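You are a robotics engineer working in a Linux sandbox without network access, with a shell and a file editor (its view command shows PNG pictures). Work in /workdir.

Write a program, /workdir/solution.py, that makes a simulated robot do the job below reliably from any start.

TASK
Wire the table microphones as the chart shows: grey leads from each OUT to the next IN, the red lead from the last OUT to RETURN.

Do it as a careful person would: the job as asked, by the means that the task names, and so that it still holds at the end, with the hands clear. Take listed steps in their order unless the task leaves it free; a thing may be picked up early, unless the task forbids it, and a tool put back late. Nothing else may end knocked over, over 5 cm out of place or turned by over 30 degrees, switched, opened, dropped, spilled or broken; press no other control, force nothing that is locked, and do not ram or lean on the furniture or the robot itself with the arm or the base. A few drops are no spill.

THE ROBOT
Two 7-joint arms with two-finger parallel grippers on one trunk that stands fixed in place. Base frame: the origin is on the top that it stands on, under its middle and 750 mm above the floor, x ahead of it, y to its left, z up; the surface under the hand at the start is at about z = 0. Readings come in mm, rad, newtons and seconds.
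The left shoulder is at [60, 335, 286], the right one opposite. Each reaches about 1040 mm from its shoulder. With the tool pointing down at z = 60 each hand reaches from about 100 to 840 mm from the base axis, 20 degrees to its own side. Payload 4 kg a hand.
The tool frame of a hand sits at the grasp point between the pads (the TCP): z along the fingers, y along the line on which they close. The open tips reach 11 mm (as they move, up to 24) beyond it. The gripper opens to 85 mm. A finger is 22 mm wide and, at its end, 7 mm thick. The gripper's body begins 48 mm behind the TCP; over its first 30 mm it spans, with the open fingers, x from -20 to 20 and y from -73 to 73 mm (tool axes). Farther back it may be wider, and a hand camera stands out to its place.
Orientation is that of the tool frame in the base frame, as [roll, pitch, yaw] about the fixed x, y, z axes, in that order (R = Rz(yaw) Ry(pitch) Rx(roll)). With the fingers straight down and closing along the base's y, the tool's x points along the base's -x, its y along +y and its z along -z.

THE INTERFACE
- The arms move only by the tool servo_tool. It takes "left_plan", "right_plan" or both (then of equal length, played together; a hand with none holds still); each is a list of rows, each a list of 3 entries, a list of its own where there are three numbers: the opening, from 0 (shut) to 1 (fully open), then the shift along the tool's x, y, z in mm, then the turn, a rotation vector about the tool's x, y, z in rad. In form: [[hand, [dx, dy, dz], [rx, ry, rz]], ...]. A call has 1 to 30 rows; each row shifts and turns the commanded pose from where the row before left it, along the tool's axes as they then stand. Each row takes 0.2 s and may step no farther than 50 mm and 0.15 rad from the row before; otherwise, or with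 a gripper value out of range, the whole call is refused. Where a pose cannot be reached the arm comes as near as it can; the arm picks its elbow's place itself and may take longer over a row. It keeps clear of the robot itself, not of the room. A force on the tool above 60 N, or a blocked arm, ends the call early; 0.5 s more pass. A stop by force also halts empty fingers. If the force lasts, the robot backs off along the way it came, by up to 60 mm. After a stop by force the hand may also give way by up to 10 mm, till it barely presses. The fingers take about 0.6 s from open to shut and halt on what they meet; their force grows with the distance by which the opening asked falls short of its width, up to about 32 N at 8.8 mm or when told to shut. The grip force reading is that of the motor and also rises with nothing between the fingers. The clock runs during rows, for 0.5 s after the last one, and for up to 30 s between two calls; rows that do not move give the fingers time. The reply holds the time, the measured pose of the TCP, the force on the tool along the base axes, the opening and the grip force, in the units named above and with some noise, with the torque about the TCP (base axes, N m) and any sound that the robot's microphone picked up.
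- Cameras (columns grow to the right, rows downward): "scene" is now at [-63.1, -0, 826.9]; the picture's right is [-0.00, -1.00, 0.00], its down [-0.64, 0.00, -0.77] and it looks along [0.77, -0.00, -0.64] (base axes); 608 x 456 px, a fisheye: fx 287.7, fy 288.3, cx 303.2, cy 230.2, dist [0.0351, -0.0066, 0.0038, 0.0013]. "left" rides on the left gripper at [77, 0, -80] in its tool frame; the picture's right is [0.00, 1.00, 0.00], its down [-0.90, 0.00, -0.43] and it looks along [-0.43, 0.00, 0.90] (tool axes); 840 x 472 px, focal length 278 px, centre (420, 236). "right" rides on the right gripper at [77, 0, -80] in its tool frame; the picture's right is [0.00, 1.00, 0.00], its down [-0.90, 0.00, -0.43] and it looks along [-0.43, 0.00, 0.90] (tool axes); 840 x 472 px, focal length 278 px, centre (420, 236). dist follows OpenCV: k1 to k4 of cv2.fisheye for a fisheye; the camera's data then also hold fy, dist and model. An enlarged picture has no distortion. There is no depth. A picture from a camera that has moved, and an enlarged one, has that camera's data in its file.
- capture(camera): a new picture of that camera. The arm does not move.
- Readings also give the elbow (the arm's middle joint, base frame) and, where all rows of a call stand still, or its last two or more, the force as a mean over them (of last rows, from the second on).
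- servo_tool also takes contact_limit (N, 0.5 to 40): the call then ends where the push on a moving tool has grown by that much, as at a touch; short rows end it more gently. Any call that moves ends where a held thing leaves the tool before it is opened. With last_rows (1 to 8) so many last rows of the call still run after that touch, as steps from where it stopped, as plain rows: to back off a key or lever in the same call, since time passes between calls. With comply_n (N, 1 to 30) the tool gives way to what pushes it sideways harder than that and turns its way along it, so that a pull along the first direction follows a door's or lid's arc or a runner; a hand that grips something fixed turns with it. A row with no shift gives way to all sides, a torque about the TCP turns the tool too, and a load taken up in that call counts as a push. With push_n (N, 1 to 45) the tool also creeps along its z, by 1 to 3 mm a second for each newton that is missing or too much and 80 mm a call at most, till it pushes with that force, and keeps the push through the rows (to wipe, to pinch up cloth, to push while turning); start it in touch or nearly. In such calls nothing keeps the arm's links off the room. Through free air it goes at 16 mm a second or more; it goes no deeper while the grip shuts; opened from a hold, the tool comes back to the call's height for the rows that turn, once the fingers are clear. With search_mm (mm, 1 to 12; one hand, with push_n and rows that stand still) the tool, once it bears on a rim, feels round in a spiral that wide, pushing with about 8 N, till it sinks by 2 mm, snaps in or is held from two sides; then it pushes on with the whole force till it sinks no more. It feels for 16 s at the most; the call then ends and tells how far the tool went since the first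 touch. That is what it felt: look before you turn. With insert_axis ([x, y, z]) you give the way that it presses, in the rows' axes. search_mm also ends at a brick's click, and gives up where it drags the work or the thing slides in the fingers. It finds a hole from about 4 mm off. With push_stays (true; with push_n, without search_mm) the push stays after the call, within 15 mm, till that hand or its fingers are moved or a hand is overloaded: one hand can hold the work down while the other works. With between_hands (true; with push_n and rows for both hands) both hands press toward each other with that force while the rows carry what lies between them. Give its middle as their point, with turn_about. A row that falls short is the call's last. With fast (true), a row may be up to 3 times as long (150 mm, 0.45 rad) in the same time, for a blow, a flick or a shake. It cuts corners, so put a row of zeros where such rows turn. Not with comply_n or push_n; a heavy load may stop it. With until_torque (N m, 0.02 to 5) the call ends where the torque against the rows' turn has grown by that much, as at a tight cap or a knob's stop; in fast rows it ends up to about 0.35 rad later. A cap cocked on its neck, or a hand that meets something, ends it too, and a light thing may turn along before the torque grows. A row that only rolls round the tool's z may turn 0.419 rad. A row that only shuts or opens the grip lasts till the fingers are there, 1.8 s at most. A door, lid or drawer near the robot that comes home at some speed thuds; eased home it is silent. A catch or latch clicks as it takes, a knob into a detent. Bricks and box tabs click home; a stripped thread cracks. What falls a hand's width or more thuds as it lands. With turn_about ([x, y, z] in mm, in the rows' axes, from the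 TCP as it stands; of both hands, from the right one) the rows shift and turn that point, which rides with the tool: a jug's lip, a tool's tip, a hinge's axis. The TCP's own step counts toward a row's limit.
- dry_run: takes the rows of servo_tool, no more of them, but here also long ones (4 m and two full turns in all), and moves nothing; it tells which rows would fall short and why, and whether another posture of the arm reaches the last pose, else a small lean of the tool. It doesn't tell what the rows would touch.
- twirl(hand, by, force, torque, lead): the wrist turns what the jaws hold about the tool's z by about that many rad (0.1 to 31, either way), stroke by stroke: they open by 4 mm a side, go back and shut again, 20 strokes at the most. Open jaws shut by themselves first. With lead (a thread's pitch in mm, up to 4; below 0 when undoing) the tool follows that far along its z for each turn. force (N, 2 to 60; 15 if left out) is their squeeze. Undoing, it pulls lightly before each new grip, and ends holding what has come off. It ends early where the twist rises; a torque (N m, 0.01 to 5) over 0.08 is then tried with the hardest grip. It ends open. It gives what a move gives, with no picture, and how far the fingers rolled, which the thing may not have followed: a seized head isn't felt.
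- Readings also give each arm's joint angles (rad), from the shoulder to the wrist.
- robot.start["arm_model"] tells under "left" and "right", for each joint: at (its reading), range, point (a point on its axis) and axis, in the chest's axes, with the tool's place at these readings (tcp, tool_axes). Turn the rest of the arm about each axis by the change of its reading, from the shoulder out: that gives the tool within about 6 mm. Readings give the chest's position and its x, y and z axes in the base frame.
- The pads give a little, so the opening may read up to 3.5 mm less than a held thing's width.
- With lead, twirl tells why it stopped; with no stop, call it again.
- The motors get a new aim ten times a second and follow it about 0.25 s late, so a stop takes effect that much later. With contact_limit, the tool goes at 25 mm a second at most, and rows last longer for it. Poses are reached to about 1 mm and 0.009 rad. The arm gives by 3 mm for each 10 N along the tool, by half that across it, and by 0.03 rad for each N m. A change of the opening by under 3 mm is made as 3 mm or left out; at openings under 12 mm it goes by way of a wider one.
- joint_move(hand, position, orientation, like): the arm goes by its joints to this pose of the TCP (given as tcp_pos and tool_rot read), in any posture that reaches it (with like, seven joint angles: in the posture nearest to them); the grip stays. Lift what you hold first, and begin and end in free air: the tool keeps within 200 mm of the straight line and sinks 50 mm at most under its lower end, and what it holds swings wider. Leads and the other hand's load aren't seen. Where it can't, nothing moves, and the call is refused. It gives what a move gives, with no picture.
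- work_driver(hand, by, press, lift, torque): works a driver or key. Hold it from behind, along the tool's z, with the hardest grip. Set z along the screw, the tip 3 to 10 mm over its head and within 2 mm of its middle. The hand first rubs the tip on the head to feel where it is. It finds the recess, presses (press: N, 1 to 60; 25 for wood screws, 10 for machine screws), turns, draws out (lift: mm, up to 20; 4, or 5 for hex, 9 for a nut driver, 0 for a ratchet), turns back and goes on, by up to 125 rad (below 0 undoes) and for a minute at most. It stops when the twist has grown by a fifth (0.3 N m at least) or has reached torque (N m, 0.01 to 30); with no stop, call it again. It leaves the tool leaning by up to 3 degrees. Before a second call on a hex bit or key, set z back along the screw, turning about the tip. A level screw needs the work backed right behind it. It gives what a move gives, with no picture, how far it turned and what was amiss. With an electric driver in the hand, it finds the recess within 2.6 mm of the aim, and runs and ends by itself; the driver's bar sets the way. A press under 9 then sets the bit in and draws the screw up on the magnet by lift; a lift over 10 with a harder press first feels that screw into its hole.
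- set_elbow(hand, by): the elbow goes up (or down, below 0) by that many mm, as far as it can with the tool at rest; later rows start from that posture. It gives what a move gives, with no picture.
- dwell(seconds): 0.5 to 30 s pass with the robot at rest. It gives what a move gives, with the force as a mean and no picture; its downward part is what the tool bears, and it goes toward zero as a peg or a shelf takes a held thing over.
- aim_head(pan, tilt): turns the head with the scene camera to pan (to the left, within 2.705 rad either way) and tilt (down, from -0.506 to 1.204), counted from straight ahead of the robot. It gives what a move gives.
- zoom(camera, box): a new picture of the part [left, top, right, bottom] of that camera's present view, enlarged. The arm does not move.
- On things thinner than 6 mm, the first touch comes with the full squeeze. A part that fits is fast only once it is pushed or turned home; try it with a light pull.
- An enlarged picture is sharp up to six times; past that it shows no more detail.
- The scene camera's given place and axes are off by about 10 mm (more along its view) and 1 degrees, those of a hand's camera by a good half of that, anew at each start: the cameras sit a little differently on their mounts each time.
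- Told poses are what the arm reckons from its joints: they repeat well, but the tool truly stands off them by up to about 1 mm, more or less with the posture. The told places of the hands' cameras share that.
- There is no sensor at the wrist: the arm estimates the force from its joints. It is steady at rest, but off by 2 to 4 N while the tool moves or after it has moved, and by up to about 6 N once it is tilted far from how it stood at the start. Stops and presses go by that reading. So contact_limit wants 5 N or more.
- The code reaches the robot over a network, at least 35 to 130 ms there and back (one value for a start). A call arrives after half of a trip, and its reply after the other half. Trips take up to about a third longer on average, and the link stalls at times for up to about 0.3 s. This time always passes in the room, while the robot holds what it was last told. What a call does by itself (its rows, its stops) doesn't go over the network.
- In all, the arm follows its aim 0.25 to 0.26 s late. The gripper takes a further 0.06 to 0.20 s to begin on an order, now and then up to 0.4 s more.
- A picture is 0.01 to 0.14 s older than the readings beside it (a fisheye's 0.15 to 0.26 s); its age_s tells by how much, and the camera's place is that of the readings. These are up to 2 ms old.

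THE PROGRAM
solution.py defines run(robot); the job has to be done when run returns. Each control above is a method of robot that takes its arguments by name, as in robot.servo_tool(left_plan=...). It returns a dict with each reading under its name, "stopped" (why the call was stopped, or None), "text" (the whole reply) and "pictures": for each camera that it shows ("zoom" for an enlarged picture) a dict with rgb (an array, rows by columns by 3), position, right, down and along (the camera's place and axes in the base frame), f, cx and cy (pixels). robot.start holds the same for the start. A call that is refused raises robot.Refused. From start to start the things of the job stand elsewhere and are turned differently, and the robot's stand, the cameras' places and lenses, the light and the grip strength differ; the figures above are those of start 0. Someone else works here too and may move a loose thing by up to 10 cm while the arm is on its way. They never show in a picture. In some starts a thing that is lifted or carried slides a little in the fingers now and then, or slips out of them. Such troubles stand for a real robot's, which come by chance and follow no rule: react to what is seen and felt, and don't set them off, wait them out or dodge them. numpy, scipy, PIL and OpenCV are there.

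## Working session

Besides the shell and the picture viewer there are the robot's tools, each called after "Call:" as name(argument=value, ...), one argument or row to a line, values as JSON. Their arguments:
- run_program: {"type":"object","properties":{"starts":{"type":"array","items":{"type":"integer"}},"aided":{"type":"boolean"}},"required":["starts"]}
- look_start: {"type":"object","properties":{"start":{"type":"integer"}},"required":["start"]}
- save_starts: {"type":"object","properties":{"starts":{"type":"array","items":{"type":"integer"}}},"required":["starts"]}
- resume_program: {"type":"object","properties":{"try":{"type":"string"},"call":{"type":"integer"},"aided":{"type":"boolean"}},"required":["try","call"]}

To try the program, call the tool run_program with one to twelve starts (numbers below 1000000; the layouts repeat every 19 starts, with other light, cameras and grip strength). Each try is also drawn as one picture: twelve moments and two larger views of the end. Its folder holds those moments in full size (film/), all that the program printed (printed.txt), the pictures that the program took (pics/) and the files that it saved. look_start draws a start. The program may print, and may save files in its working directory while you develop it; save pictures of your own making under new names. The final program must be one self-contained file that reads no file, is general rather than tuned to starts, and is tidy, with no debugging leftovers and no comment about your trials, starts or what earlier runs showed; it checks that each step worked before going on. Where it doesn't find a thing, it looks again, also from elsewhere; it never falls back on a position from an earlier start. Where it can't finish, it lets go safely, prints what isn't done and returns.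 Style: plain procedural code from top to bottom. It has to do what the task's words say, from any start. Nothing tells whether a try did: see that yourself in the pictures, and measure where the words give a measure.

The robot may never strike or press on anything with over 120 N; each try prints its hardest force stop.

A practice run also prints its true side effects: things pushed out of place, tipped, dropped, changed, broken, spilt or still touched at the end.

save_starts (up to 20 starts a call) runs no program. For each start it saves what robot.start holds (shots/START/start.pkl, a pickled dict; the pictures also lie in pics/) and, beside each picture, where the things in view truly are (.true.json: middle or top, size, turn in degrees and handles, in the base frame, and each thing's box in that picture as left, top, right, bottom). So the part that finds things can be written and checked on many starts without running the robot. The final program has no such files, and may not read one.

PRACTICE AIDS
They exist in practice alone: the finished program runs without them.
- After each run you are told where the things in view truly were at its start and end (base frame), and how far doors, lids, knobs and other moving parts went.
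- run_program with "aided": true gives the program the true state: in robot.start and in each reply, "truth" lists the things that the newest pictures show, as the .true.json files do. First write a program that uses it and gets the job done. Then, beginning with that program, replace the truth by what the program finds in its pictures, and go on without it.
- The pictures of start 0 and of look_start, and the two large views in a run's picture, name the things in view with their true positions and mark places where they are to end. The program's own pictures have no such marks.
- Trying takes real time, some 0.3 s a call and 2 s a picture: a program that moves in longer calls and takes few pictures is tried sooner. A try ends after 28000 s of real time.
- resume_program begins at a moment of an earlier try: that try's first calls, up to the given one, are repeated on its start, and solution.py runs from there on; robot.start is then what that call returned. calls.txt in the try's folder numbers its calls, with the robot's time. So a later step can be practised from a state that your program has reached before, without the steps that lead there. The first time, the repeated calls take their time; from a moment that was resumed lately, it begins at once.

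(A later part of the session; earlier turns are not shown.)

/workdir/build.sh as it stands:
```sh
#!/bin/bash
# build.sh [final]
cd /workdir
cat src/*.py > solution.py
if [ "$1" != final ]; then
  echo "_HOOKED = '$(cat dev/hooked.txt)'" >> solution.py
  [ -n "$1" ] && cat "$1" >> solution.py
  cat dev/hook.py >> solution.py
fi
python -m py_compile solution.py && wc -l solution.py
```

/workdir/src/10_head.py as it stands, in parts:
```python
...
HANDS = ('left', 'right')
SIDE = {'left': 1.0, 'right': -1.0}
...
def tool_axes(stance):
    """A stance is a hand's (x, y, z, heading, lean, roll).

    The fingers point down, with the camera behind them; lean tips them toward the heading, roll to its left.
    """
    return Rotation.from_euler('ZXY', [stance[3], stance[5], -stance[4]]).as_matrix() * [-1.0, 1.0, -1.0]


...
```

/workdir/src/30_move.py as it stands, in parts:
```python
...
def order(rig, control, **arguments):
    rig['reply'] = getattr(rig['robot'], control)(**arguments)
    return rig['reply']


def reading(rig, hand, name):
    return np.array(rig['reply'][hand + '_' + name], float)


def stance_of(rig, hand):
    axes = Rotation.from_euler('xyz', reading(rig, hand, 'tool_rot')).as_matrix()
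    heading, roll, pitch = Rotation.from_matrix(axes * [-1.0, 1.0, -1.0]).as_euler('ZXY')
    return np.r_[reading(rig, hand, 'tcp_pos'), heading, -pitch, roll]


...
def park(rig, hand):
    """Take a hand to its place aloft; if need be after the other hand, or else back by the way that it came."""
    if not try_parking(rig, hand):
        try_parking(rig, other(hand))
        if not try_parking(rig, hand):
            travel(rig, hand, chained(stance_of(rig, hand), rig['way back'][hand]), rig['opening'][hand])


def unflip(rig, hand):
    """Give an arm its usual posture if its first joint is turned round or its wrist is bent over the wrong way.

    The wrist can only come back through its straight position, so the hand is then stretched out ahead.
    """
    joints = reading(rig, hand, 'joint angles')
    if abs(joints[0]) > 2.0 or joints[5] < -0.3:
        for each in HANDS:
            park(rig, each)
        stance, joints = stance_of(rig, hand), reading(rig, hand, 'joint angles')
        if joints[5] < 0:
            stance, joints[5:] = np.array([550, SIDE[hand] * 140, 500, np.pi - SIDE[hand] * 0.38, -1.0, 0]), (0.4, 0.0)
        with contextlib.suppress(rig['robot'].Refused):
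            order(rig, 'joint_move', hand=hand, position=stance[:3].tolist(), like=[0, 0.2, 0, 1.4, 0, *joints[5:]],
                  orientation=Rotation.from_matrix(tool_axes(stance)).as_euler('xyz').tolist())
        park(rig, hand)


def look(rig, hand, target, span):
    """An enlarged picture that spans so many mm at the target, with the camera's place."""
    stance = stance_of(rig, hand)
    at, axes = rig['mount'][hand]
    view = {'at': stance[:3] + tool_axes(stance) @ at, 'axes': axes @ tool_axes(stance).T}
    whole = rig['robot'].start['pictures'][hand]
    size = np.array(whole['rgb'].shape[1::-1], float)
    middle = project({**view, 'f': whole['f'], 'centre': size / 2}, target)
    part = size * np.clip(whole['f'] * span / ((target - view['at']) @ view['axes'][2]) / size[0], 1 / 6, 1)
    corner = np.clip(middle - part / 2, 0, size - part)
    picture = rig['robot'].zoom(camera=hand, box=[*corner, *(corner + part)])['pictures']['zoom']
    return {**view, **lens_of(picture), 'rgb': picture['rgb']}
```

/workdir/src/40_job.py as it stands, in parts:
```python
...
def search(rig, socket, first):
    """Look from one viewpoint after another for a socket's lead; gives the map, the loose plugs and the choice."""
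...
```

```bash
cd /workdir && python - <<'E'
s=open('src/30_move.py').read()
a=s.index("    joints = reading(rig, hand, 'joint angles')\n    if abs(joints[0]) > 2.0 or"); b=s.index('def look(')
new='''    joints = reading(rig, hand, 'joint angles')
    if abs(joints[0]) < 2.0 and joints[5] > -0.3:
        return
    for each in HANDS:
        park(rig, each)
    stance, wrist = stance_of(rig, hand), reading(rig, hand, 'joint angles')[5:].tolist()
    if wrist[0] < 0:
        stance, wrist = np.array([550, SIDE[hand] * 140, 500, np.pi - SIDE[hand] * 0.38, -1.0, 0]), [0.4, 0.0]
    with contextlib.suppress(rig['robot'].Refused):
        order(rig, 'joint_move', hand=hand, position=stance[:3].tolist(), like=[0.0, 0.2, 0.0, 1.4, 0.0, *wrist],
              orientation=Rotation.from_matrix(tool_axes(stance)).as_euler('xyz').tolist())
    park(rig, hand)


'''
open('src/30_move.py','w').write(s[:a]+new+s[b:])
E
grep -c joint_move runs/04[457]_*/calls.txt | grep -v ":0"; head -40 dev/scramble.py | cut -c1-160; ./build.sh dev/scramble.py
```

```text
_wire = wire
def wire(rig):
    rng = np.random.default_rng(int(rig['robot'].start['pictures']['scene']['rgb'].astype(int).sum()) % 2**31)
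    done = 0
    for k in range(8):
        if done == 4: break
        try:
            clear_away(rig)
            for hand in HANDS: unflip(rig, hand)
            socket = SOCKETS[rng.integers(8)]
            table, view = survey(rig, socket, 0)
            colour = colour_of(socket)
            plugs = find_plugs(table, colour, ALL_ROUND)
            if not plugs: continue
            plug = plugs[rng.integers(len(plugs))]
            by_cable = colour == 'grey' and rng.random() < 0.5
            if by_cable:
                run = cable_of(table, colour, plug, 150); i = 42
                plug = np.r_[run[i, :2], bearing(run[i - 3] - run[i + 3])]
            for _ in range(12):
                goal = plug + [*rng.uniform(-75, 75, 2), rng.uniform(-.45, .45)]
                if not -300 < to_own(row_of(rig), goal * [1, 1, 0])[0] < (-150 if by_cable else -55) or np.hypot(*goal[:2]) < 150: continue
                plan = plan_shift(rig, plug, goal, 0.3, 5.0, (0.0, np.pi)) if by_cable else plan_shift(rig, plug, goal, 1.8, 48.0, (0.0,))
                if plan:
                    pull_cable(rig, plan) if by_cable else shift_plug(rig, colour, plug, plan)
                    done += 1
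                    break
        except (Miss, rig['robot'].Refused) as miss:
            pass
    clear_away(rig)
    rig['snagged'] = False
    _log('SCRAMBLED', done)
    _wire(rig)
1538 solution.py
```

Call:
run_program(
  starts=[1024,1025,1026,1028,1029,1033,1037,1041],
)

```text
start 1024: the program ran to its end; ended at 621 s after 364 calls; force stops 0; side effects: none; picture: runs/048_start1024/film.png
truly, at the start (base frame, mm): short grey lead middle [257.0, 156.0, 3.0]; grey plug middle [340.0, 188.0, 7.0], turned -99.0 degrees; grey plug middle [326.0, 99.0, 7.0], turned -99.0 degrees; short grey lead middle [244.0, -58.0, 3.0]; grey plug middle [297.0, 15.0, 7.0], turned -66.0 degrees; grey plug middle [333.0, -68.0, 7.0], turned -66.0 degrees; short grey lead middle [199.0, -204.0, 3.0]; grey plug middle [264.0, -142.0, 7.0], turned -77.0 degrees; grey plug middle [284.0, -230.0, 7.0], turned -77.0 degrees; long red lead middle [181.0, -66.0, 2.0]; red plug middle [317.0, 243.0, 7.0], turned -93.0 degrees; red plug middle [288.0, -386.0, 7.0], turned -93.0 degrees; green table microphone middle [488.0, -147.0, 126.0], turned -90.0 degrees; control unit middle [455.0, 223.0, 39.0], turned -88.0 degrees; yellow table microphone middle [484.0, 22.0, 126.0], turned -92.0 degrees; blue table microphone middle [473.0, -297.0, 126.0], turned -87.0 degrees
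truly, at the end (base frame, mm): short grey lead middle [310.0, 117.0, 20.0]; grey plug middle [380.0, 180.0, 30.0], turned -88.0 degrees; grey plug middle [391.0, 58.0, 30.0], turned -92.0 degrees; short grey lead middle [315.0, -63.0, 20.0]; grey plug middle [389.0, -8.0, 30.0], turned -91.0 degrees; grey plug middle [394.0, -117.0, 30.0], turned -89.0 degrees; short grey lead middle [319.0, -224.0, 20.0]; grey plug middle [395.0, -182.0, 30.0], turned -89.0 degrees; grey plug middle [396.0, -268.0, 30.0], turned -93.0 degrees; long red lead middle [228.0, -46.0, 7.0]; red plug middle [377.0, 260.0, 30.0], turned -88.0 degrees; red plug middle [390.0, -332.0, 30.0], turned -97.0 degrees; control unit middle [455.0, 223.0, 39.0], turned -88.0 degrees; blue table microphone middle [488.0, -310.0, 126.0], turned -96.0 degrees; green table microphone middle [489.0, -147.0, 126.0], turned -89.0 degrees; grooved post middle [430.0, 515.0, 114.0], turned 90.0 degrees
All eight plugs are in.
real 583 cpu 62

start 1025: the program ran to its end; ended at 570 s after 376 calls; force stops 0; side effects: none; picture: runs/048_start1025/film.png
truly, at the start (base frame, mm): short grey lead middle [705.0, 126.0, 4.0]; grey plug middle [697.0, 36.0, 7.0], turned 147.0 degrees; grey plug middle [633.0, 84.0, 7.0], turned 152.0 degrees; short grey lead middle [468.0, 142.0, 4.0]; grey plug middle [544.0, 96.0, 7.0], turned -154.0 degrees; grey plug middle [461.0, 51.0, 7.0], turned -153.0 degrees; short grey lead middle [290.0, 140.0, 3.0]; grey plug middle [314.0, 54.0, 7.0], turned 166.0 degrees; grey plug middle [227.0, 76.0, 7.0], turned 166.0 degrees; long red lead middle [500.0, 163.0, 3.0]; red plug middle [796.0, 0.0, 7.0], turned 169.0 degrees; red plug middle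 [170.0, 86.0, 7.0], turned 172.0 degrees; yellow table microphone middle [512.0, -123.0, 126.0], turned -179.0 degrees; wiring chart middle [447.0, -329.0, 133.0], turned 178.0 degrees; green table microphone middle [344.0, -124.0, 126.0], turned -178.0 degrees; control unit middle [689.0, -125.0, 39.0], turned 178.0 degrees
truly, at the end (base frame, mm): short grey lead middle [600.0, 37.0, 15.0]; grey plug middle [652.0, -47.0, 30.0], turned 179.0 degrees; grey plug middle [544.0, -29.0, 30.0], turned -179.0 degrees; short grey lead middle [423.0, 46.0, 13.0]; grey plug middle [478.0, -29.0, 30.0], turned -179.0 degrees; grey plug middle [373.0, -29.0, 30.0], turned -177.0 degrees; short grey lead middle [267.0, 45.0, 21.0]; grey plug middle [307.0, -32.0, 30.0], turned -177.0 degrees; grey plug middle [227.0, -32.0, 30.0], turned 179.0 degrees; long red lead middle [476.0, 68.0, 9.0]; red plug middle [161.0, -30.0, 30.0], turned 179.0 degrees; wiring chart middle [447.0, -329.0, 133.0], turned 178.0 degrees; yellow table microphone middle [512.0, -123.0, 126.0], turned -179.0 degrees; green table microphone middle [345.0, -125.0, 126.0], turned -177.0 degrees
All eight plugs are in.
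real 631 cpu 78

start 1026: the program ran to its end; ended at 511 s after 311 calls; force stops 0; side effects: none; picture: runs/048_start1026/film.png
truly, at the start (base frame, mm): short grey lead middle [541.0, 98.0, 3.0]; grey plug middle [591.0, 24.0, 7.0], turned -176.0 degrees; grey plug middle [501.0, 18.0, 7.0], turned -176.0 degrees; short grey lead middle [387.0, 139.0, 3.0]; grey plug middle [466.0, 96.0, 7.0], turned -149.0 degrees; grey plug middle [389.0, 49.0, 7.0], turned -149.0 degrees; short grey lead middle [200.0, 137.0, 3.0]; grey plug middle [243.0, 61.0, 7.0], turned -178.0 degrees; grey plug middle [153.0, 58.0, 7.0], turned -178.0 degrees; long red lead middle [459.0, 207.0, 2.0]; red plug middle [754.0, 43.0, 7.0], turned 172.0 degrees; red plug middle [130.0, 131.0, 7.0], turned 172.0 degrees; yellow table microphone middle [467.0, -134.0, 126.0], turned 172.0 degrees; wiring chart middle [376.0, -333.0, 133.0], turned 179.0 degrees; green table microphone middle [296.0, -133.0, 126.0], turned 179.0 degrees; control unit middle [671.0, -149.0, 39.0], turned -170.0 degrees
truly, at the end (base frame, mm): short grey lead middle [570.0, 13.0, 19.0]; grey plug middle [619.0, -81.0, 30.0], turned -170.0 degrees; grey plug middle [512.0, -45.0, 30.0], turned 173.0 degrees; short grey lead middle [392.0, 37.0, 20.0]; grey plug middle [447.0, -37.0, 30.0], turned 172.0 degrees; grey plug middle [330.0, -40.0, 30.0], turned 180.0 degrees; short grey lead middle [232.0, 38.0, 18.0]; grey plug middle [264.0, -40.0, 29.0], turned 179.0 degrees; grey plug middle [181.0, -37.0, 30.0], turned 174.0 degrees; long red lead middle [427.0, 109.0, 7.0]; red plug middle [698.0, -67.0, 30.0], turned -170.0 degrees; red plug middle [116.0, -30.0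, 30.0], turned 173.0 degrees; wiring chart middle [376.0, -333.0, 133.0], turned 179.0 degrees; yellow table microphone middle [467.0, -134.0, 126.0], turned 173.0 degrees; green table microphone middle [296.0, -135.0, 126.0], turned -180.0 degrees
All eight plugs are in.
real 550 cpu 63

start 1028: the program ran to its end; ended at 790 s after 523 calls; force stops 0; side effects: none; picture: runs/048_start1028/film.png
truly, at the start (base frame, mm): short grey lead middle [227.0, 162.0, 3.0]; grey plug middle [278.0, 235.0, 7.0], turned -65.0 degrees; grey plug middle [316.0, 153.0, 7.0], turned -65.0 degrees; short grey lead middle [233.0, 18.0, 3.0]; grey plug middle [314.0, 56.0, 7.0], turned -95.0 degrees; grey plug middle [306.0, -34.0, 7.0], turned -95.0 degrees; short grey lead middle [172.0, -191.0, 3.0]; grey plug middle [254.0, -156.0, 7.0], turned -97.0 degrees; grey plug middle [244.0, -245.0, 7.0], turned -97.0 degrees; long red lead middle [328.0, -108.0, 4.0]; red plug middle [360.0, 210.0, 7.0], turned -85.0 degrees; red plug middle [418.0, -417.0, 7.0], turned -85.0 degrees; green table microphone middle [488.0, -147.0, 126.0], turned -90.0 degrees; control unit middle [488.0, 225.0, 39.0], turned -80.0 degrees; yellow table microphone middle [477.0, 24.0, 126.0], turned -95.0 degrees; wiring chart middle [683.0, -54.0, 133.0], turned -92.0 degrees
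truly, at the end (base frame, mm): short grey lead middle [338.0, 121.0, 18.0]; grey plug middle [420.0, 173.0, 30.0], turned -80.0 degrees; grey plug middle [409.0, 65.0, 30.0], turned -97.0 degrees; short grey lead middle [324.0, -60.0, 20.0]; grey plug middle [398.0, 1.0, 30.0], turned -99.0 degrees; grey plug middle [398.0, -122.0, 30.0], turned -82.0 degrees; short grey lead middle [324.0, -242.0, 20.0]; grey plug middle [407.0, -187.0, 30.0], turned -84.0 degrees; grey plug middle [395.0, -293.0, 30.0], turned -88.0 degrees; long red lead middle [330.0, -81.0, 10.0]; red plug middle [406.0, 251.0, 30.0], turned -80.0 degrees; red plug middle [397.0, -358.0, 30.0], turned -88.0 degrees; blue table microphone middle [490.0, -322.0, 126.0], turned -88.0 degrees; control unit middle [488.0, 225.0, 39.0], turned -80.0 degrees; grooved post middle [430.0, 515.0, 114.0], turned 90.0 degrees; green table microphone middle [496.0, -141.0, 126.0], turned -82.0 degrees
MIC 3 IN - the left hand did not get through
MIC 1 OUT - another lead lies over the plug
All eight plugs are in.
real 748 cpu 89

start 1029: the program ran to its end; ended at 748 s after 485 calls; force stops 0; side effects: none; picture: runs/048_start1029/film.png
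truly, at the start (base frame, mm): short grey lead middle [646.0, 109.0, 3.0]; grey plug middle [638.0, 20.0, 7.0], turned 145.0 degrees; grey plug middle [565.0, 73.0, 7.0], turned 145.0 degrees; short grey lead middle [405.0, 99.0, 3.0]; grey plug middle [416.0, 10.0, 7.0], turned 157.0 degrees; grey plug middle [333.0, 46.0, 7.0], turned 157.0 degrees; short grey lead middle [198.0, 156.0, 3.0]; grey plug middle [275.0, 111.0, 7.0], turned -151.0 degrees; grey plug middle [197.0, 67.0, 7.0], turned -151.0 degrees; long red lead middle [417.0, 196.0, 2.0]; red plug middle [703.0, 16.0, 7.0], turned 169.0 degrees; red plug middle [85.0, 138.0, 7.0], turned 169.0 degrees; yellow table microphone middle [489.0, -139.0, 126.0], turned -175.0 degrees; wiring chart middle [410.0, -331.0, 133.0], turned -179.0 degrees; green table microphone middle [303.0, -138.0, 126.0], turned 177.0 degrees; control unit middle [664.0, -130.0, 39.0], turned -180.0 degrees
truly, at the end (base frame, mm): short grey lead middle [568.0, 29.0, 20.0]; grey plug middle [625.0, -53.0, 30.0], turned -179.0 degrees; grey plug middle [514.0, -42.0, 30.0], turned -175.0 degrees; short grey lead middle [399.0, 29.0, 20.0]; grey plug middle [448.0, -48.0, 30.0], turned -175.0 degrees; grey plug middle [330.0, -45.0, 30.0], turned 156.0 degrees; short grey lead middle [233.0, 40.0, 20.0]; grey plug middle [270.0, -18.0, 30.0], turned 154.0 degrees; grey plug middle [163.0, -47.0, 30.0], turned 166.0 degrees; long red lead middle [412.0, 114.0, 7.0]; red plug middle [705.0, -52.0, 30.0], turned -180.0 degrees; red plug middle [99.0, -32.0, 30.0], turned 166.0 degrees; wiring chart middle [410.0, -331.0, 133.0], turned -179.0 degrees; yellow table microphone middle [490.0, -139.0, 126.0], turned -175.0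 degrees
CONTROL OUT - the fingers met something on the way down
CONTROL OUT - the fingers met something on the way down
CONTROL OUT - the fingers met something on the way down
CONTROL OUT - the plug did not snap in
CONTROL OUT - the fingers met something on the way down
CONTROL RETURN - the right hand did not get through
All eight plugs are in.
real 814 cpu 93

start 1033: the program ran to its end; ended at 814 s after 490 calls; force stops 0; side effects: none; picture: runs/048_start1033/film.png
truly, at the start (base frame, mm): short grey lead middle [625.0, 68.0, 3.0]; grey plug middle [671.0, -9.0, 7.0], turned -179.0 degrees; grey plug middle [581.0, -10.0, 7.0], turned -179.0 degrees; short grey lead middle [415.0, 69.0, 3.0]; grey plug middle [451.0, -12.0, 7.0], turned 174.0 degrees; grey plug middle [362.0, -3.0, 7.0], turned 174.0 degrees; short grey lead middle [266.0, 154.0, 3.0]; grey plug middle [313.0, 78.0, 7.0], turned -178.0 degrees; grey plug middle [223.0, 75.0, 7.0], turned -178.0 degrees; long red lead middle [457.0, 254.0, 2.0]; red plug middle [751.0, 87.0, 7.0], turned 171.0 degrees; red plug middle [128.0, 181.0, 7.0], turned 171.0 degrees; yellow table microphone middle [475.0, -138.0, 126.0], turned 180.0 degrees; wiring chart middle [408.0, -333.0, 133.0], turned 179.0 degrees; green table microphone middle [314.0, -140.0, 126.0], turned -176.0 degrees; control unit middle [648.0, -118.0, 39.0], turned 179.0 degrees
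truly, at the end (base frame, mm): short grey lead middle [559.0, 35.0, 20.0]; grey plug middle [610.0, -40.0, 30.0], turned 179.0 degrees; grey plug middle [508.0, -43.0, 30.0], turned -180.0 degrees; short grey lead middle [384.0, 31.0, 21.0]; grey plug middle [442.0, -43.0, 30.0], turned -179.0 degrees; grey plug middle [335.0, -47.0, 30.0], turned -170.0 degrees; short grey lead middle [221.0, 16.0, 18.0]; grey plug middle [271.0, -58.0, 30.0], turned -172.0 degrees; grey plug middle [179.0, -64.0, 30.0], turned 177.0 degrees; long red lead middle [414.0, 107.0, 7.0]; red plug middle [690.0, -42.0, 30.0], turned 179.0 degrees; red plug middle [113.0, -60.0, 30.0], turned 177.0 degrees; wiring chart middle [408.0, -333.0, 133.0], turned 179.0 degrees; yellow table microphone middle [475.0, -138.0, 126.0], turned -180.0 degrees; green table microphone middle [319.0, -146.0, 126.0], turned -170.0 degrees
MIC 2 OUT - the plug did not snap in
MIC 2 OUT - the plug is not where it was
MIC 2 OUT - the plug is not where it was
MIC 2 OUT - the plug is not where it was
MIC 2 OUT - the plug is not where it was
All eight plugs are in.
real 825 cpu 113

start 1037: the program ran to its end; ended at 622 s after 358 calls; force stops 0; side effects: none; picture: runs/048_start1037/film.png
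truly, at the start (base frame, mm): short grey lead middle [217.0, 106.0, 4.0]; grey plug middle [279.0, 166.0, 7.0], turned -82.0 degrees; grey plug middle [309.0, 56.0, 7.0], turned -97.0 degrees; short grey lead middle [247.0, -37.0, 5.0]; grey plug middle [324.0, 10.0, 7.0], turned -89.0 degrees; grey plug middle [325.0, -84.0, 7.0], turned -91.0 degrees; short grey lead middle [237.0, -161.0, 6.0]; grey plug middle [324.0, -132.0, 7.0], turned -99.0 degrees; grey plug middle [303.0, -218.0, 7.0], turned -99.0 degrees; long red lead middle [265.0, 30.0, 2.0]; red plug middle [416.0, 332.0, 7.0], turned -95.0 degrees; red plug middle [363.0, -295.0, 7.0], turned -95.0 degrees; blue table microphone middle [492.0, -297.0, 126.0], turned -93.0 degrees; green table microphone middle [483.0, -122.0, 126.0], turned -94.0 degrees; control unit middle [462.0, 221.0, 39.0], turned -90.0 degrees; wiring chart middle [680.0, -43.0, 133.0], turned -90.0 degrees
truly, at the end (base frame, mm): short grey lead middle [318.0, 120.0, 21.0]; grey plug middle [385.0, 181.0, 30.0], turned -90.0 degrees; grey plug middle [402.0, 64.0, 30.0], turned -91.0 degrees; short grey lead middle [320.0, -37.0, 19.0]; grey plug middle [402.0, -2.0, 30.0], turned -91.0 degrees; grey plug middle [391.0, -82.0, 30.0], turned -94.0 degrees; short grey lead middle [317.0, -202.0, 20.0]; grey plug middle [387.0, -148.0, 30.0], turned -94.0 degrees; grey plug middle [399.0, -260.0, 30.0], turned -94.0 degrees; long red lead middle [263.0, -15.0, 7.0]; red plug middle [385.0, 261.0, 30.0], turned -90.0 degrees; red plug middle [396.0, -326.0, 30.0], turned -93.0 degrees; blue table microphone middle [492.0, -298.0, 126.0], turned -93.0 degrees; control unit middle [462.0, 221.0, 39.0], turned -90.0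 degrees; grooved post middle [430.0, 515.0, 114.0], turned 90.0 degrees; green table microphone middle [483.0, -122.0, 126.0], turned -94.0 degrees
All eight plugs are in.
real 591 cpu 63

start 1041: the program ran to its end; ended at 639 s after 385 calls; force stops 0; side effects: none; picture: runs/048_start1041/film.png
truly, at the start (base frame, mm): short grey lead middle [272.0, 95.0, 3.0]; grey plug middle [346.0, 126.0, 7.0], turned -86.0 degrees; grey plug middle [353.0, 37.0, 7.0], turned -88.0 degrees; short grey lead middle [188.0, 2.0, 3.0]; grey plug middle [274.0, 31.0, 7.0], turned -102.0 degrees; grey plug middle [252.0, -61.0, 7.0], turned -104.0 degrees; short grey lead middle [232.0, -207.0, 5.0]; grey plug middle [305.0, -178.0, 7.0], turned -103.0 degrees; grey plug middle [311.0, -255.0, 7.0], turned -94.0 degrees; long red lead middle [234.0, -93.0, 3.0]; red plug middle [346.0, 224.0, 7.0], turned -88.0 degrees; red plug middle [360.0, -406.0, 7.0], turned -91.0 degrees; control unit middle [471.0, 204.0, 39.0], turned -99.0 degrees; yellow table microphone middle [493.0, 31.0, 126.0], turned -91.0 degrees; green table microphone middle [478.0, -146.0, 126.0], turned -96.0 degrees; black knob middle [410.0, 375.0, 13.0], turned 90.0 degrees
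truly, at the end (base frame, mm): short grey lead middle [319.0, 141.0, 21.0]; grey plug middle [389.0, 176.0, 30.0], turned -99.0 degrees; grey plug middle [399.0, 66.0, 30.0], turned -92.0 degrees; short grey lead middle [318.0, -46.0, 15.0]; grey plug middle [398.0, 0.0, 30.0], turned -91.0 degrees; grey plug middle [388.0, -107.0, 30.0], turned -93.0 degrees; short grey lead middle [311.0, -231.0, 20.0]; grey plug middle [384.0, -172.0, 30.0], turned -94.0 degrees; grey plug middle [389.0, -288.0, 30.0], turned -84.0 degrees; long red lead middle [289.0, -66.0, 7.0]; red plug middle [402.0, 255.0, 30.0], turned -99.0 degrees; red plug middle [396.0, -354.0, 30.0], turned -84.0 degrees; blue table microphone middle [486.0, -311.0, 126.0], turned -84.0 degrees; control unit middle [471.0, 204.0, 39.0], turned -99.0 degrees; green table microphone middle [481.0, -145.0, 126.0], turned -93.0 degrees; grooved post middle [430.0, 515.0, 114.0], turned 90.0 degrees
MIC 1 OUT - the plug is not where it was
All eight plugs are in.
real 616 cpu 70
```

```bash
cd /workdir && python dev/ps2.py $(cd runs; ls -d 048_*) > /tmp/ps.txt; awk '/^==/{r=$2} /\| p.*\| .*\| |S[0-9]|p2[3-9]|p3[0-9]/{print r, $0}' /tmp/ps.txt | sed -E 's/ F-?[0-9]+//g; s/048_start//; s/<it sank[^>]*>//' | cut -c1-200 | head -30; grep -E -A1 "> fit_box MIC 2|^> serve|push_n=36|contact_limit=(12|20|30)|SCRAMBLED" runs/048_start1029/log.txt | grep -E "< fit_box \[(2[6-9]|3[0-3])|^> serve|push_n=36|SCRAMBLED" | sed -E 's/ w \[.*//' | cut -c1-110 | head -40
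```

```text
1024 L (3,IN) 0.25 1.59 | p13,0.2,0.2 | p34,1.4,-0.3 snap 
1024 R (3,OUT) 0 2.7 | p13,-0.2,-0.6 | p24,-1.8,-0.6 snap 
1028 L (2,OUT) 0.1 1.62 | p12,-0.1,0.6 | p31,-4.6,0.3 snap 
1029 L (C,OUT) 0.25 5.89 | p16,0.9,0.3 | p25,1.5,0.5 X
1029 L (2,OUT) 0.1 2.22 | p13,0.4,0.0 | p30,-1.2,0.2 snap 
1029 L (C,RETURN) 0.25 2.19 | p7,1.1,-2.1 | S12,0.1,-0.6 <hardest press of base, trunk or arm so f> | p15,0.4,0.2 | p13,0.2,-1.0 | p20,0.8,1.3 snap 
1033 L (2,OUT) 0.25 4.39 | p14,0.5,1.2 | p18,-0.3,0.8 | P25,-2.4,-0.3 X
1033 L (2,OUT) 0.1 2.22 | p13,1.0,-0.1 | p24,-0.4,-0.5 snap 
1033 L (2,IN) 0.25 1.79 | p11,0.6,-0.6 | p13,0.7,-0.3 | p20,0.2,1.9 snap 
< fit_box [303.9 -57.06 4.64]
< fit_box [303.1 -57.62 4.64]
< fit_box [303.2 -57.26 4.64]
SCRAMBLED 4
  < fit_box [304.5 -57.53 4.65]
> serve (CONTROL,OUT) 1 0
  < fit_box [303.2 -57.63 4.64]
    #73 R 6 push_n=36 push_stays=True [626.3 -121.7 91.3] F [-15 -9 35]
> serve (CONTROL,OUT) 2 1
    #94 R 6 push_n=36 push_stays=True [626.4 -121.7 91.6] F [-15 -9 35]
> serve (CONTROL,OUT) 3 2
    #115 R 6 push_n=36 push_stays=True [627.2 -119.2 91.3] F [-15 -8 35]
> serve (CONTROL,OUT) 4 3
  < fit_box [304.1 -57.47 4.65]
> serve (CONTROL,OUT) 5 0
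  < fit_box [303.3 -57.27 4.65]
    #148 R 6 push_n=36 push_stays=True [624.9 -120.5 91.4] F [-13 -10 36]
> serve (CONTROL,OUT) 6 1
    #181 R 6 push_n=36 push_stays=True [625.4 -120.9 91.3] F [-14 -9 36]
> serve (CONTROL,OUT) 7 2
> serve (CONTROL,OUT) 8 0
  < fit_box [303.8 -56.86 4.65]
    #213 R 6 push_n=36 push_stays=True [625.6 -120.4 91.5] F [-15 -10 35]
> serve (MIC 1,IN) 1 0
  < fit_box [303.4 -56.6 4.64]
    #240 R 6 push_n=36 push_stays=True [527 -148.4 91.2] F [-6 -4 39]
> serve (MIC 1,OUT) 1 0
  < fit_box [304.9 -57.46 4.65]
    #272 R 6 push_n=36 push_stays=True [512.7 -119.5 91.9] F [2 -1 37]
> serve (MIC 2,IN) 1 0
  < fit_box [304.8 -56.94 4.65]
    < fit_box [306.7 -55.75 4.66]
    #301 R 6 push_n=36 push_stays=True [352.3 -155.1 89.9] F [-10 -3 35]
    < fit_box [306.8 -55.66 4.65]
> serve (MIC 2,OUT) 1 0
    < fit_box [306.8 -55.93 4.66]
    #331 R 6 push_n=36 push_stays=True [357.9 -108.9 89.8] F [-7 -6 36]
    < fit_box [306.7 -55.93 4.66]
> serve (MIC 3,IN) 1 0
    #357 R 6 push_n=36 push_stays=True [182.8 -151.5 89.8] F [1 -6 38]
```

```bash
cd /workdir && sed -n '/> serve (MIC 2,OUT) 1 0/,/> serve (MIC 3,OUT)/p' runs/048_start1029/log.txt | grep -E "hold_down|push_home|contact_limit=(12|20|30)|fit_box|is_seated|push_n" | sed -E 's/ el \[[^]]*\] q \[[^]]*\]//' | cut -c1-140 | head -24; for r in 1024:'MIC 3,IN' 1028:'MIC 2,OUT' 1028:'MIC 1,OUT' 1028:'MIC 1,IN'; do echo "== $r"; sed -n "/> serve (${r#*:})/,/snap/p" runs/048_start${r%%:*}/log.txt | grep -E "> hold_down|push_home|contact_limit=(12|20|30)|^    < fit_box|push_n" | sed -E 's/ el \[[^]]*\] q \[[^]]*\]//' | cut -c1-130 | tail -7; done
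```

```text
  > is_seated grey [442.9 -45.24 4.81]
  < is_seated True
  > is_seated grey [508.6 -39.07 4.81]
  < is_seated True
  > is_seated grey [338.6 -42.51 4.65]
  < is_seated True
  > fit_box MIC 3 [140.8 -50.29 4.59]
  < fit_box [139.6 -52.27 4.6]
    > fit_box MIC 2 [306.8 -55.66 4.65]
    < fit_box [306.8 -55.93 4.66]
  > hold_down right [357.7 -108.8 89.3 8.58 0 0]
    #331 R 6 push_n=36 push_stays=True [357.9 -108.9 89.8] F [-7 -6 36] w [0]  
    > fit_box MIC 2 [306.8 -55.93 4.66]
    < fit_box [306.7 -55.93 4.66]
  > push_home left (MIC 2,OUT) 0.1 2.22
    #340 L 12 contact_limit=12 [275.6 -28.5 49.6] F [1 9 1] w [14.9]  
    #341 L 19 contact_limit=20 [273.1 -45.1 49.8] F [-2 0 -1] w [15.1] stopped in row 18 (left hand): LIMIT snap
  > is_seated grey [508.6 -39.07 4.81]
  < is_seated True
  > is_seated grey [442.9 -45.24 4.81]
  < is_seated True
  > is_seated grey [332.5 -46.48 4.78]
  < is_seated True
  > is_seated grey [266.6 -50.75 4.78]
== 1024:MIC 3,IN
    < fit_box [390.6 -301.4 0.05]
  > hold_down right [407.9 -359.5 90.31 2.4 0 -0.25]
    #100 R 6 push_n=36 push_stays=True [408 -359.1 89.6] F [5 0 34] w [0]  
    < fit_box [390.6 -301.3 0.05]
  > push_home left (MIC 3,IN) 0.25 1.59
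    #112 L 12 contact_limit=12 [360 -269.6 50.1] F [-8 2 2] w [15.2]  
    #113 L 20 contact_limit=20 [381.3 -267.3 49.6] F [-20 9 4] w [15.2]  snap
== 1028:MIC 2,OUT
    < fit_box [404.8 -146.8 0]
  > hold_down right [467.6 -93.36 89.3 5.5 0 0]
    #230 R 6 push_n=36 push_stays=True [467.1 -94.3 89.6] F [4 -6 35] w [0]  
    < fit_box [404.8 -146.7 0]
  > push_home left (MIC 2,OUT) 0.1 1.62
    #243 L 12 contact_limit=12 [378.5 -180.2 49.4] F [-7 1 2] w [15.1]  
    #244 L 20 contact_limit=20 [397 -184.7 49.1] F [-20 -1 3] w [15.1]  snap
== 1028:MIC 1,OUT
    < fit_box [395.1 31.4 -0.09]
  > hold_down left [452.2 -35.9 91.66 1.48 0.35 0]
    #327 L 6 push_n=36 push_stays=True [452.4 -35.5 91.8] F [5 -7 35] w [0]  
    < fit_box [395.1 31.44 -0.09]
  > push_home right (MIC 1,OUT) 0.25 2.09
    #336 R 12 contact_limit=12 [364.9 1.1 50.9] F [-8 1 2] w [15.1]  
    #337 R 19 contact_limit=20 [370.8 0.6 50.5] F [-1 2 -1] w [14.8] stopped in row 14 (right hand): LIMIT snap
== 1028:MIC 1,IN
    < fit_box [394.5 31.54 -0.08]
  > hold_down right [493.3 63.55 91.02 4.62 0.2 0]
    #355 R 6 push_n=36 push_stays=True [492.6 63.1 91.6] F [-1 1 0] w [0] stopped in row 5 (left hand): the arm was blocked (arm n
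    < fit_box [394.5 31.55 -0.08]
  > push_home left (MIC 1,IN) 0.25 2.99
    #369 L 12 contact_limit=12 [369.9 66.9 51.3] F [-6 1 4] w [15.1]   stops so far: 1
    #370 L 18 contact_limit=20 [397.7 65.5 51.5] F [-11 2 5] w [14.8]  snap stops so far: 1
```

```bash
cd /workdir && sed -n '/> serve (MIC 3,IN) 1 0/,$p' runs/048_start1029/log.txt | grep -E "^> serve|make_room|MISS|> is_seated grey \[(2[5-9]|3[0-5])|stopped|out of reach|hardest|F \[[^]]*[0-9]{2}" | sed -E 's/ el \[[^]]*\] q \[[^]]*\]//; s/ w \[[^]]*\]//' | cut -c1-230 | head -36
```

```text
> serve (MIC 3,IN) 1 0
  > is_seated grey [332.5 -46.48 4.78]
  > is_seated grey [266.6 -50.75 4.78]
    #356 R 10 contact_limit=6 [183.1 -151.6 89.9] F [1 1 2] stopped in row 9 (right hand): LIMIT 
    #357 R 6 push_n=36 push_stays=True [182.8 -151.5 89.8] F [1 -6 38]  
    #366 L 12 contact_limit=12 [178 -25.4 50.8] F [1 10 2]  
    #367 L 19 contact_limit=20 [177.7 -30.1 51.4] F [-1 2 -1] stopped in row 11 (left hand): LIMIT snap
          other [182.7 -151.4 89.8] F [2 -2 34]
> serve (MIC 3,OUT) 1 0
  > is_seated grey [332.5 -46.48 4.78]
  > is_seated grey [266.6 -50.75 4.78]
    #392 L 3 contact_limit=6 [116.1 19.8 27.9] F [-2 -0 1] stopped in row 3 (left hand): LIMIT 
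> serve (MIC 3,OUT) 2 0
  > is_seated grey [334.5 -46.59 4.78]
  > is_seated grey [268.6 -50.86 4.78]
    #404 R 10 contact_limit=6 [172.8 -132.1 91.7] F [2 -0 2] stopped in row 9 (right hand): LIMIT 
    #405 R 6 push_n=36 push_stays=True [172.6 -132.1 91.4] F [1 -3 36]  
    #415 L 19 contact_limit=20 [111.3 -23.8 50.1] F [-2 3 -0] stopped in row 11 (left hand): LIMIT snap
          other [172.6 -132.1 91.4] F [1 -3 36]
> serve (CONTROL,RETURN) 1 0
  #434 R 21 [527.2 -217.2 324.8] F [0 1 0] stopped in row 9 (right hand): the arm was blocked  the right upper arm leant on something, up to 16 N stops so far: 1
< serve MISS the right hand did not get through
> serve (CONTROL,RETURN) 2 1
  #436 R 4 [521.6 -216.5 325.3] F [-0 0 -0] stopped in row 2 (right hand): the arm was blocked  the right upper arm leant on something, up to 42 N hardest press of base, trunk or arm so far: 31 N stops so far: 2
  #438 L 12 [430 261.3 439.7] F [-0 2 0]   hardest press of base, trunk or arm so far: 31 N stops so far: 2
  #440 R 4 [497.6 -225.7 357.5] F [1 1 -1] stopped in row 3 (right hand): the arm was blocked (upper arm on something outside)  the right upper arm leant on something, up to 33 N hardest press of base, trunk or arm so far: 31 N st
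  #441 R 30 [416.3 -252.5 425.9] F [-1 1 -0]   the right upper arm leant on something, up to 19 N hardest press of base, trunk or arm so far: 31 N stops so far: 3
  #442 R 1 [430.7 -262.2 437.9] F [-1 2 1]   hardest press of base, trunk or arm so far: 31 N stops so far: 3
  #444 L 9 [631.4 99.7 331.6] F [-1 2 -1]   hardest press of base, trunk or arm so far: 31 N stops so far: 3
  #449 L 10 [661 -4.2 80.7] F [-1 1 -2]   hardest press of base, trunk or arm so far: 31 N stops so far: 3
  #451 R 10 [700.4 -147.4 116.6] F [-0 2 -1]   hardest press of base, trunk or arm so far: 31 N stops so far: 3
    #452 R 11 contact_limit=6 [697.2 -145.1 90.1] F [-2 1 -0] stopped in row 11 (right hand): LIMIT  hardest press of base, trunk or arm so far: 31 N stops so far: 3
    #453 R 6 push_n=36 push_stays=True [697.4 -145.2 89.9] F [-19 -6 35]   hardest press of base, trunk or arm so far: 31 N stops so far: 3
  #455 L 10 [572.6 30.1 86] F [-1 2 0]   hardest press of base, trunk or arm so far: 31 N stops so far: 3
    #457 L 2 [577.1 33.4 45] F [-1 1 -1]   hardest press of base, trunk or arm so far: 31 N stops so far: 3
    #458 L 5 contact_limit=8 [576.6 33.5 26.7] F [-2 0 0]   hardest press of base, trunk or arm so far: 31 N stops so far: 3
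```

```bash
cd /workdir && grep -E "^ *#(35[5-9]|3[67][0-9]|40[2-9]|41[5-9]|42[0-9]|43[0-9]|44[0-2]) (R|dry)|route right|< route \(\[(17|18|52|49)" runs/048_start1029/log.txt | tail -32 | sed -E 's/ F \[[^]]*\] w \[[^]]*\]//' | cut -c1-175; grep -l "leant on" runs/0[3-4]*/log.txt
```

```text
      > route right ([196.2 -91.74 116 9.32 0.2 0],[196.2 -91.74 91.02 9.32 0.2 0]) ([212.3 108.4 332.5 -1.59 0.15 0.01],[148.2 7.99 78.98 -1.68 0.1 0])
    > route right ([73.05 -108.4 116.7 6.17 0.35 0],[73.05 -108.4 91.66 6.17 0.35 0]) ([211.2 110 331.7 -1.59 0.15 0.01],[148.5 10.77 80.01 -1.68 0.25 0])
    > route right ([172.4 -131.1 116 10.1 0.2 0],[172.4 -131.1 91.02 10.1 0.2 0]) ([211.2 110 331.7 -1.59 0.15 0.01],[148.5 10.77 80.01 -1.68 0.25 0])
  #403 R 15 [171.7 -130.5 116.4] el [231 -285 668] q [0.3 -0.74]  
    #404 R 10 contact_limit=6 [172.8 -132.1 91.7] el [251 -267 656] q [0.36 -0.82] stopped in row 9 (right hand): LIMIT 
    #405 R 6 push_n=36 push_stays=True [172.6 -132.1 91.4] el [247 -267 657] q [0.36 -0.83]  
  #418 R 3 [171.3 -132.8 112] el [233 -285 667] q [0.3 -0.76]  
  #419 dry 1 every row is in reach
> route right ([430 -260 440 2.58 0 0])
  #421 dry 2 every row is in reach
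< route ([171.2 -132.7 111.7 -2.47 0.2 -0],[171.2 -87.7 221.7 -2.39 0.2 -0],[430 -260 440 -3.7 0 0])
#422 R 14 [429.4 -257.8 440.8] el [137 -360 698] q [-0.29 -0.87]  
  #424 dry 1 every row is in reach
    #426 dry 2 every row is in reach
      #429 dry 7 every row is in reach
    > route right ([699.9 -144.3 114.3 5.5 0 0],[699.9 -144.3 89.3 5.5 0 0]) ([590.8 100.1 331.7 -1.6 0.15 -0],[663 -2.82 80.01 -1.56 0.25 0])
      #430 dry 4 every row is in reach
    #431 dry 10 every row is in reach
  #434 R 21 [527.2 -217.2 324.8] el [262 -385 651] q [-0.23 -0.06] stopped in row 9 (right hand): the arm was blocked  the right upper arm leant on something, up to 16 N stops
  > route right ([430 -260 440 3.29 0 0])
    #435 dry 1 every row is in reach
  < route ([527.2 -217.2 324.8 -2.65 -0 0.01],[430 -260 440 -3 0 0])
  #436 R 4 [521.6 -216.5 325.3] el [258 -384 653] q [-0.23 -0.07] stopped in row 2 (right hand): the arm was blocked  the right upper arm leant on something, up to 42 N hardes
    #437 dry 1 every row is in reach
  > route right ([430 -260 440 3.27 0 0])
    #439 dry 1 every row is in reach
  < route ([521.6 -216.5 325.5 -2.66 0 0.01],[430 -260 440 -3.01 0 0])
  #440 R 4 [497.6 -225.7 357.5] el [225 -383 669] q [-0.27 -0.12] stopped in row 3 (right hand): the arm was blocked (upper arm on something outside)  the right upper arm lean
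  #441 R 30 [416.3 -252.5 425.9] el [126 -362 700] q [-0.35 -0.87]   the right upper arm leant on something, up to 19 N hardest press of base, trunk or arm so far: 31 N stops 
  #442 R 1 [430.7 -262.2 437.9] el [139 -365 698] q [-0.33 -0.93]   hardest press of base, trunk or arm so far: 31 N stops so far: 3
    > route right ([698 -145.6 114.3 7.86 0 0],[698 -145.6 89.3 7.86 0 0]) ([631.4 99.7 331.6 -1.59 0.15 0],[661.3 -4.06 80.01 -1.57 0.25 0])
> route right ([430 -260 440 1.36 0 0])
runs/048_start1029/log.txt
```

View /workdir/runs/048_start1029/film.png

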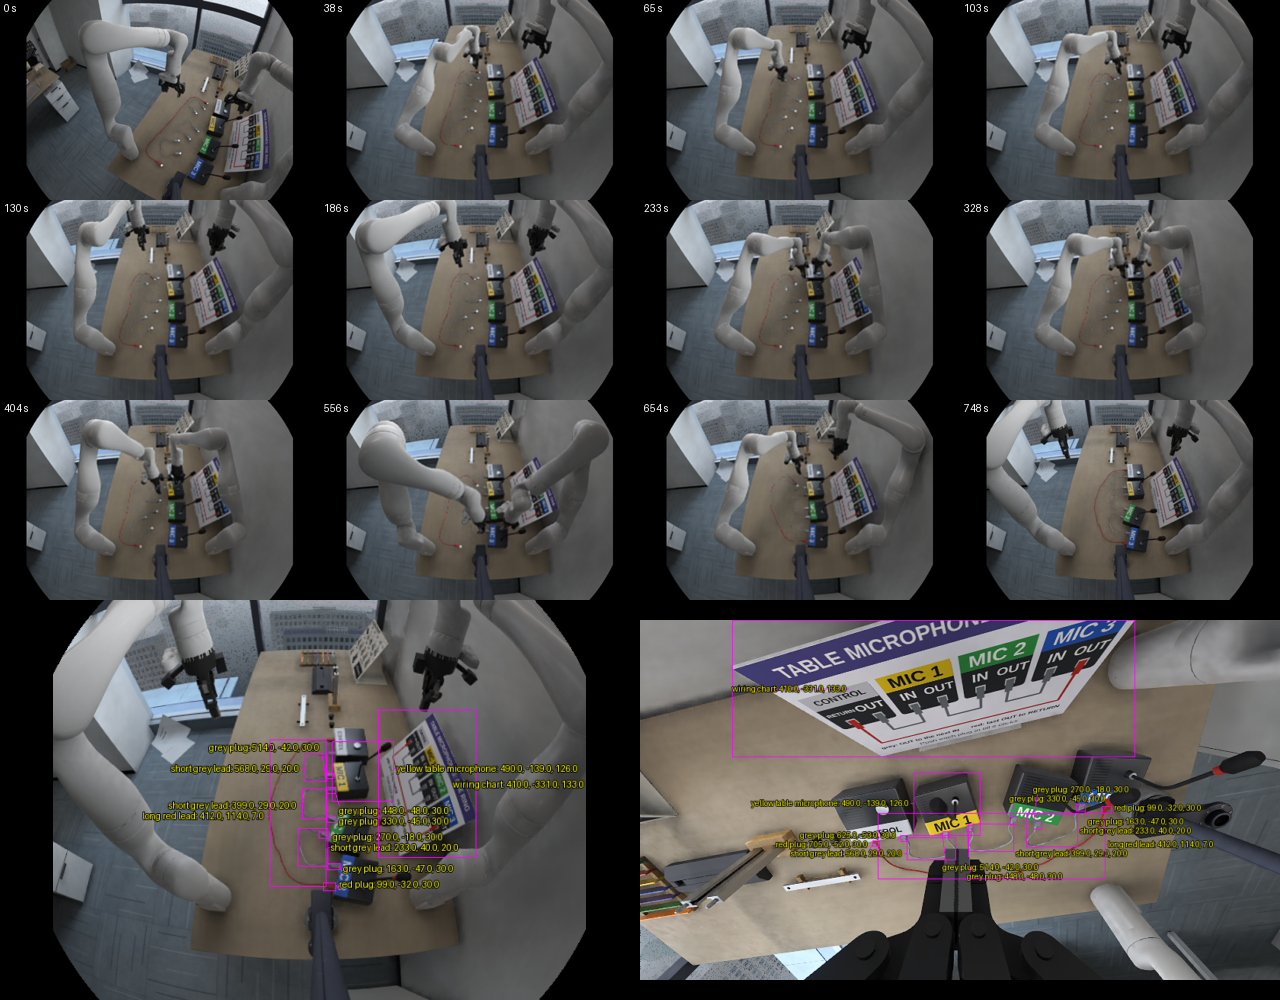

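```bash
cd /workdir && cat > dev/elb2.py <<'E'
import re,glob,collections
import numpy as np
G=collections.defaultdict(list); P=[]
for f in sorted(glob.glob('runs/03[1-7]_*/log.txt')+glob.glob('runs/04[04578]_*/log.txt')):
    n=int(f.split('start')[1].split('/')[0]); out={'L':(0,),'R':(0,)}
    for l in open(f):
        m=re.search(r'#(\d+) ([LR]) \d+ .*?\[(\S+) (\S+) (\S+)\] F.* el \[(\S+) (\S+) (\S+)\] q \[(\S+) (\S+)\]',l)
        if m:
            x,y,z,ex,ey,ez,q0,q6=map(float,m.groups()[2:]); s=1 if m.group(2)=='L' else -1
            out[m.group(2)]=max(out[m.group(2)],(ey*s,f[5:-8],m.group(1),x,y,z,ex,ez,q6))
    G[n%19].append(out)
for k in sorted(G): print(k,'R',sorted(int(o['R'][0]) for o in G[k]),'L max',int(max(o['L'][0] for o in G[k])), max(o['R'] for o in G[k])[2:])
E
python dev/elb2.py | cut -c1-190; grep -l "leant on" runs/0[0-2]*/log.txt | head; grep -h "leant on" runs/0[0-2]*/log.txt | sed -E 's/.*(# ?[0-9]+ [LR]) .* el (\[[^]]*\]).*the (\w+ \w+ \w+) leant on something, (up to [0-9]+ N).*/\1 \2 \3 \4/' | head -12 | cut -c1-100
```

```text
0 R [334, 338, 348, 354, 358, 359] L max 441 ('2', 429.7, -260.1, 439.4, 134.0, 699.0, 2.04)
1 R [325, 349, 350, 357, 360] L max 406 ('2', 429.5, -260.1, 440.3, 136.0, 699.0, 2.03)
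2 R [353, 360, 366, 370, 399, 409, 410, 481, 483, 488, 495] L max 468 ('44', 482.2, -287.7, 104.3, 385.0, 497.0, 1.35)
3 R [350, 355, 358, 368, 385] L max 494 ('434', 527.2, -217.2, 324.8, 262.0, 651.0, -0.06)
4 R [345, 346, 357, 359] L max 493 ('2', 429.5, -260.3, 440.0, 134.0, 699.0, 2.04)
5 R [335, 346, 356, 357] L max 430 ('2', 429.9, -260.2, 440.2, 134.0, 699.0, 2.05)
6 R [332, 345, 357] L max 415 ('2', 429.8, -260.1, 439.7, 133.0, 699.0, 2.05)
7 R [340, 343, 348, 357] L max 435 ('283', 430.3, -259.9, 440.3, 133.0, 699.0, 1.38)
8 R [338, 341, 357] L max 421 ('2', 430.0, -260.6, 439.4, 134.0, 699.0, 2.05)
9 R [332, 339, 353] L max 424 ('246', 430.4, -259.6, 441.3, 135.0, 699.0, 1.78)
10 R [323, 343, 344, 344, 350, 358] L max 427 ('2', 429.9, -259.6, 439.7, 134.0, 699.0, 2.04)
11 R [353, 362, 366, 403, 412, 415, 420, 420, 426, 436] L max 469 ('214', 380.4, -325.5, 105.8, 203.0, 667.0, 2.37)
12 R [339, 346, 349, 359] L max 418 ('2', 430.7, -260.2, 439.8, 135.0, 699.0, 2.04)
13 R [346, 348, 352, 361] L max 399 ('2', 430.1, -260.2, 440.5, 136.0, 699.0, 2.04)
14 R [344, 348, 348, 350, 357] L max 423 ('256', 431.7, -259.6, 439.8, 138.0, 698.0, 1.93)
15 R [371, 390, 394, 395, 398, 398, 402, 403, 412, 437, 468] L max 472 ('214', 430.2, -260.7, 440.0, 216.0, 652.0, 0.56)
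16 R [333, 337, 339, 346, 357, 370] L max 429 ('122', 430.8, -260.9, 439.0, 141.0, 697.0, 0.6)
17 R [382, 383, 389, 397, 399, 399, 427, 427, 444, 449, 450, 451, 465, 471] L max 434 ('273', 282.4, -387.5, 47.3, 233.0, 642.0, 2.59)
18 R [350, 350, 350, 358] L max 390 ('2', 429.8, -261.0, 440.3, 135.0, 699.0, 2.05)
runs/019_start0/log.txt
runs/020_start0/log.txt
#137 R [90 -396 700] right upper arm up to 49 N
#144 R [20 -378 702] right upper arm up to 52 N
#151 R [19 -378 702] right upper arm up to 43 N
#158 R [17 -377 702] right upper arm up to 26 N
#165 R [16 -378 702] right upper arm up to 43 N
#172 R [15 -378 701] right upper arm up to 57 N
#179 R [14 -379 701] right upper arm up to 54 N
#186 R [13 -379 701] right upper arm up to 50 N
```

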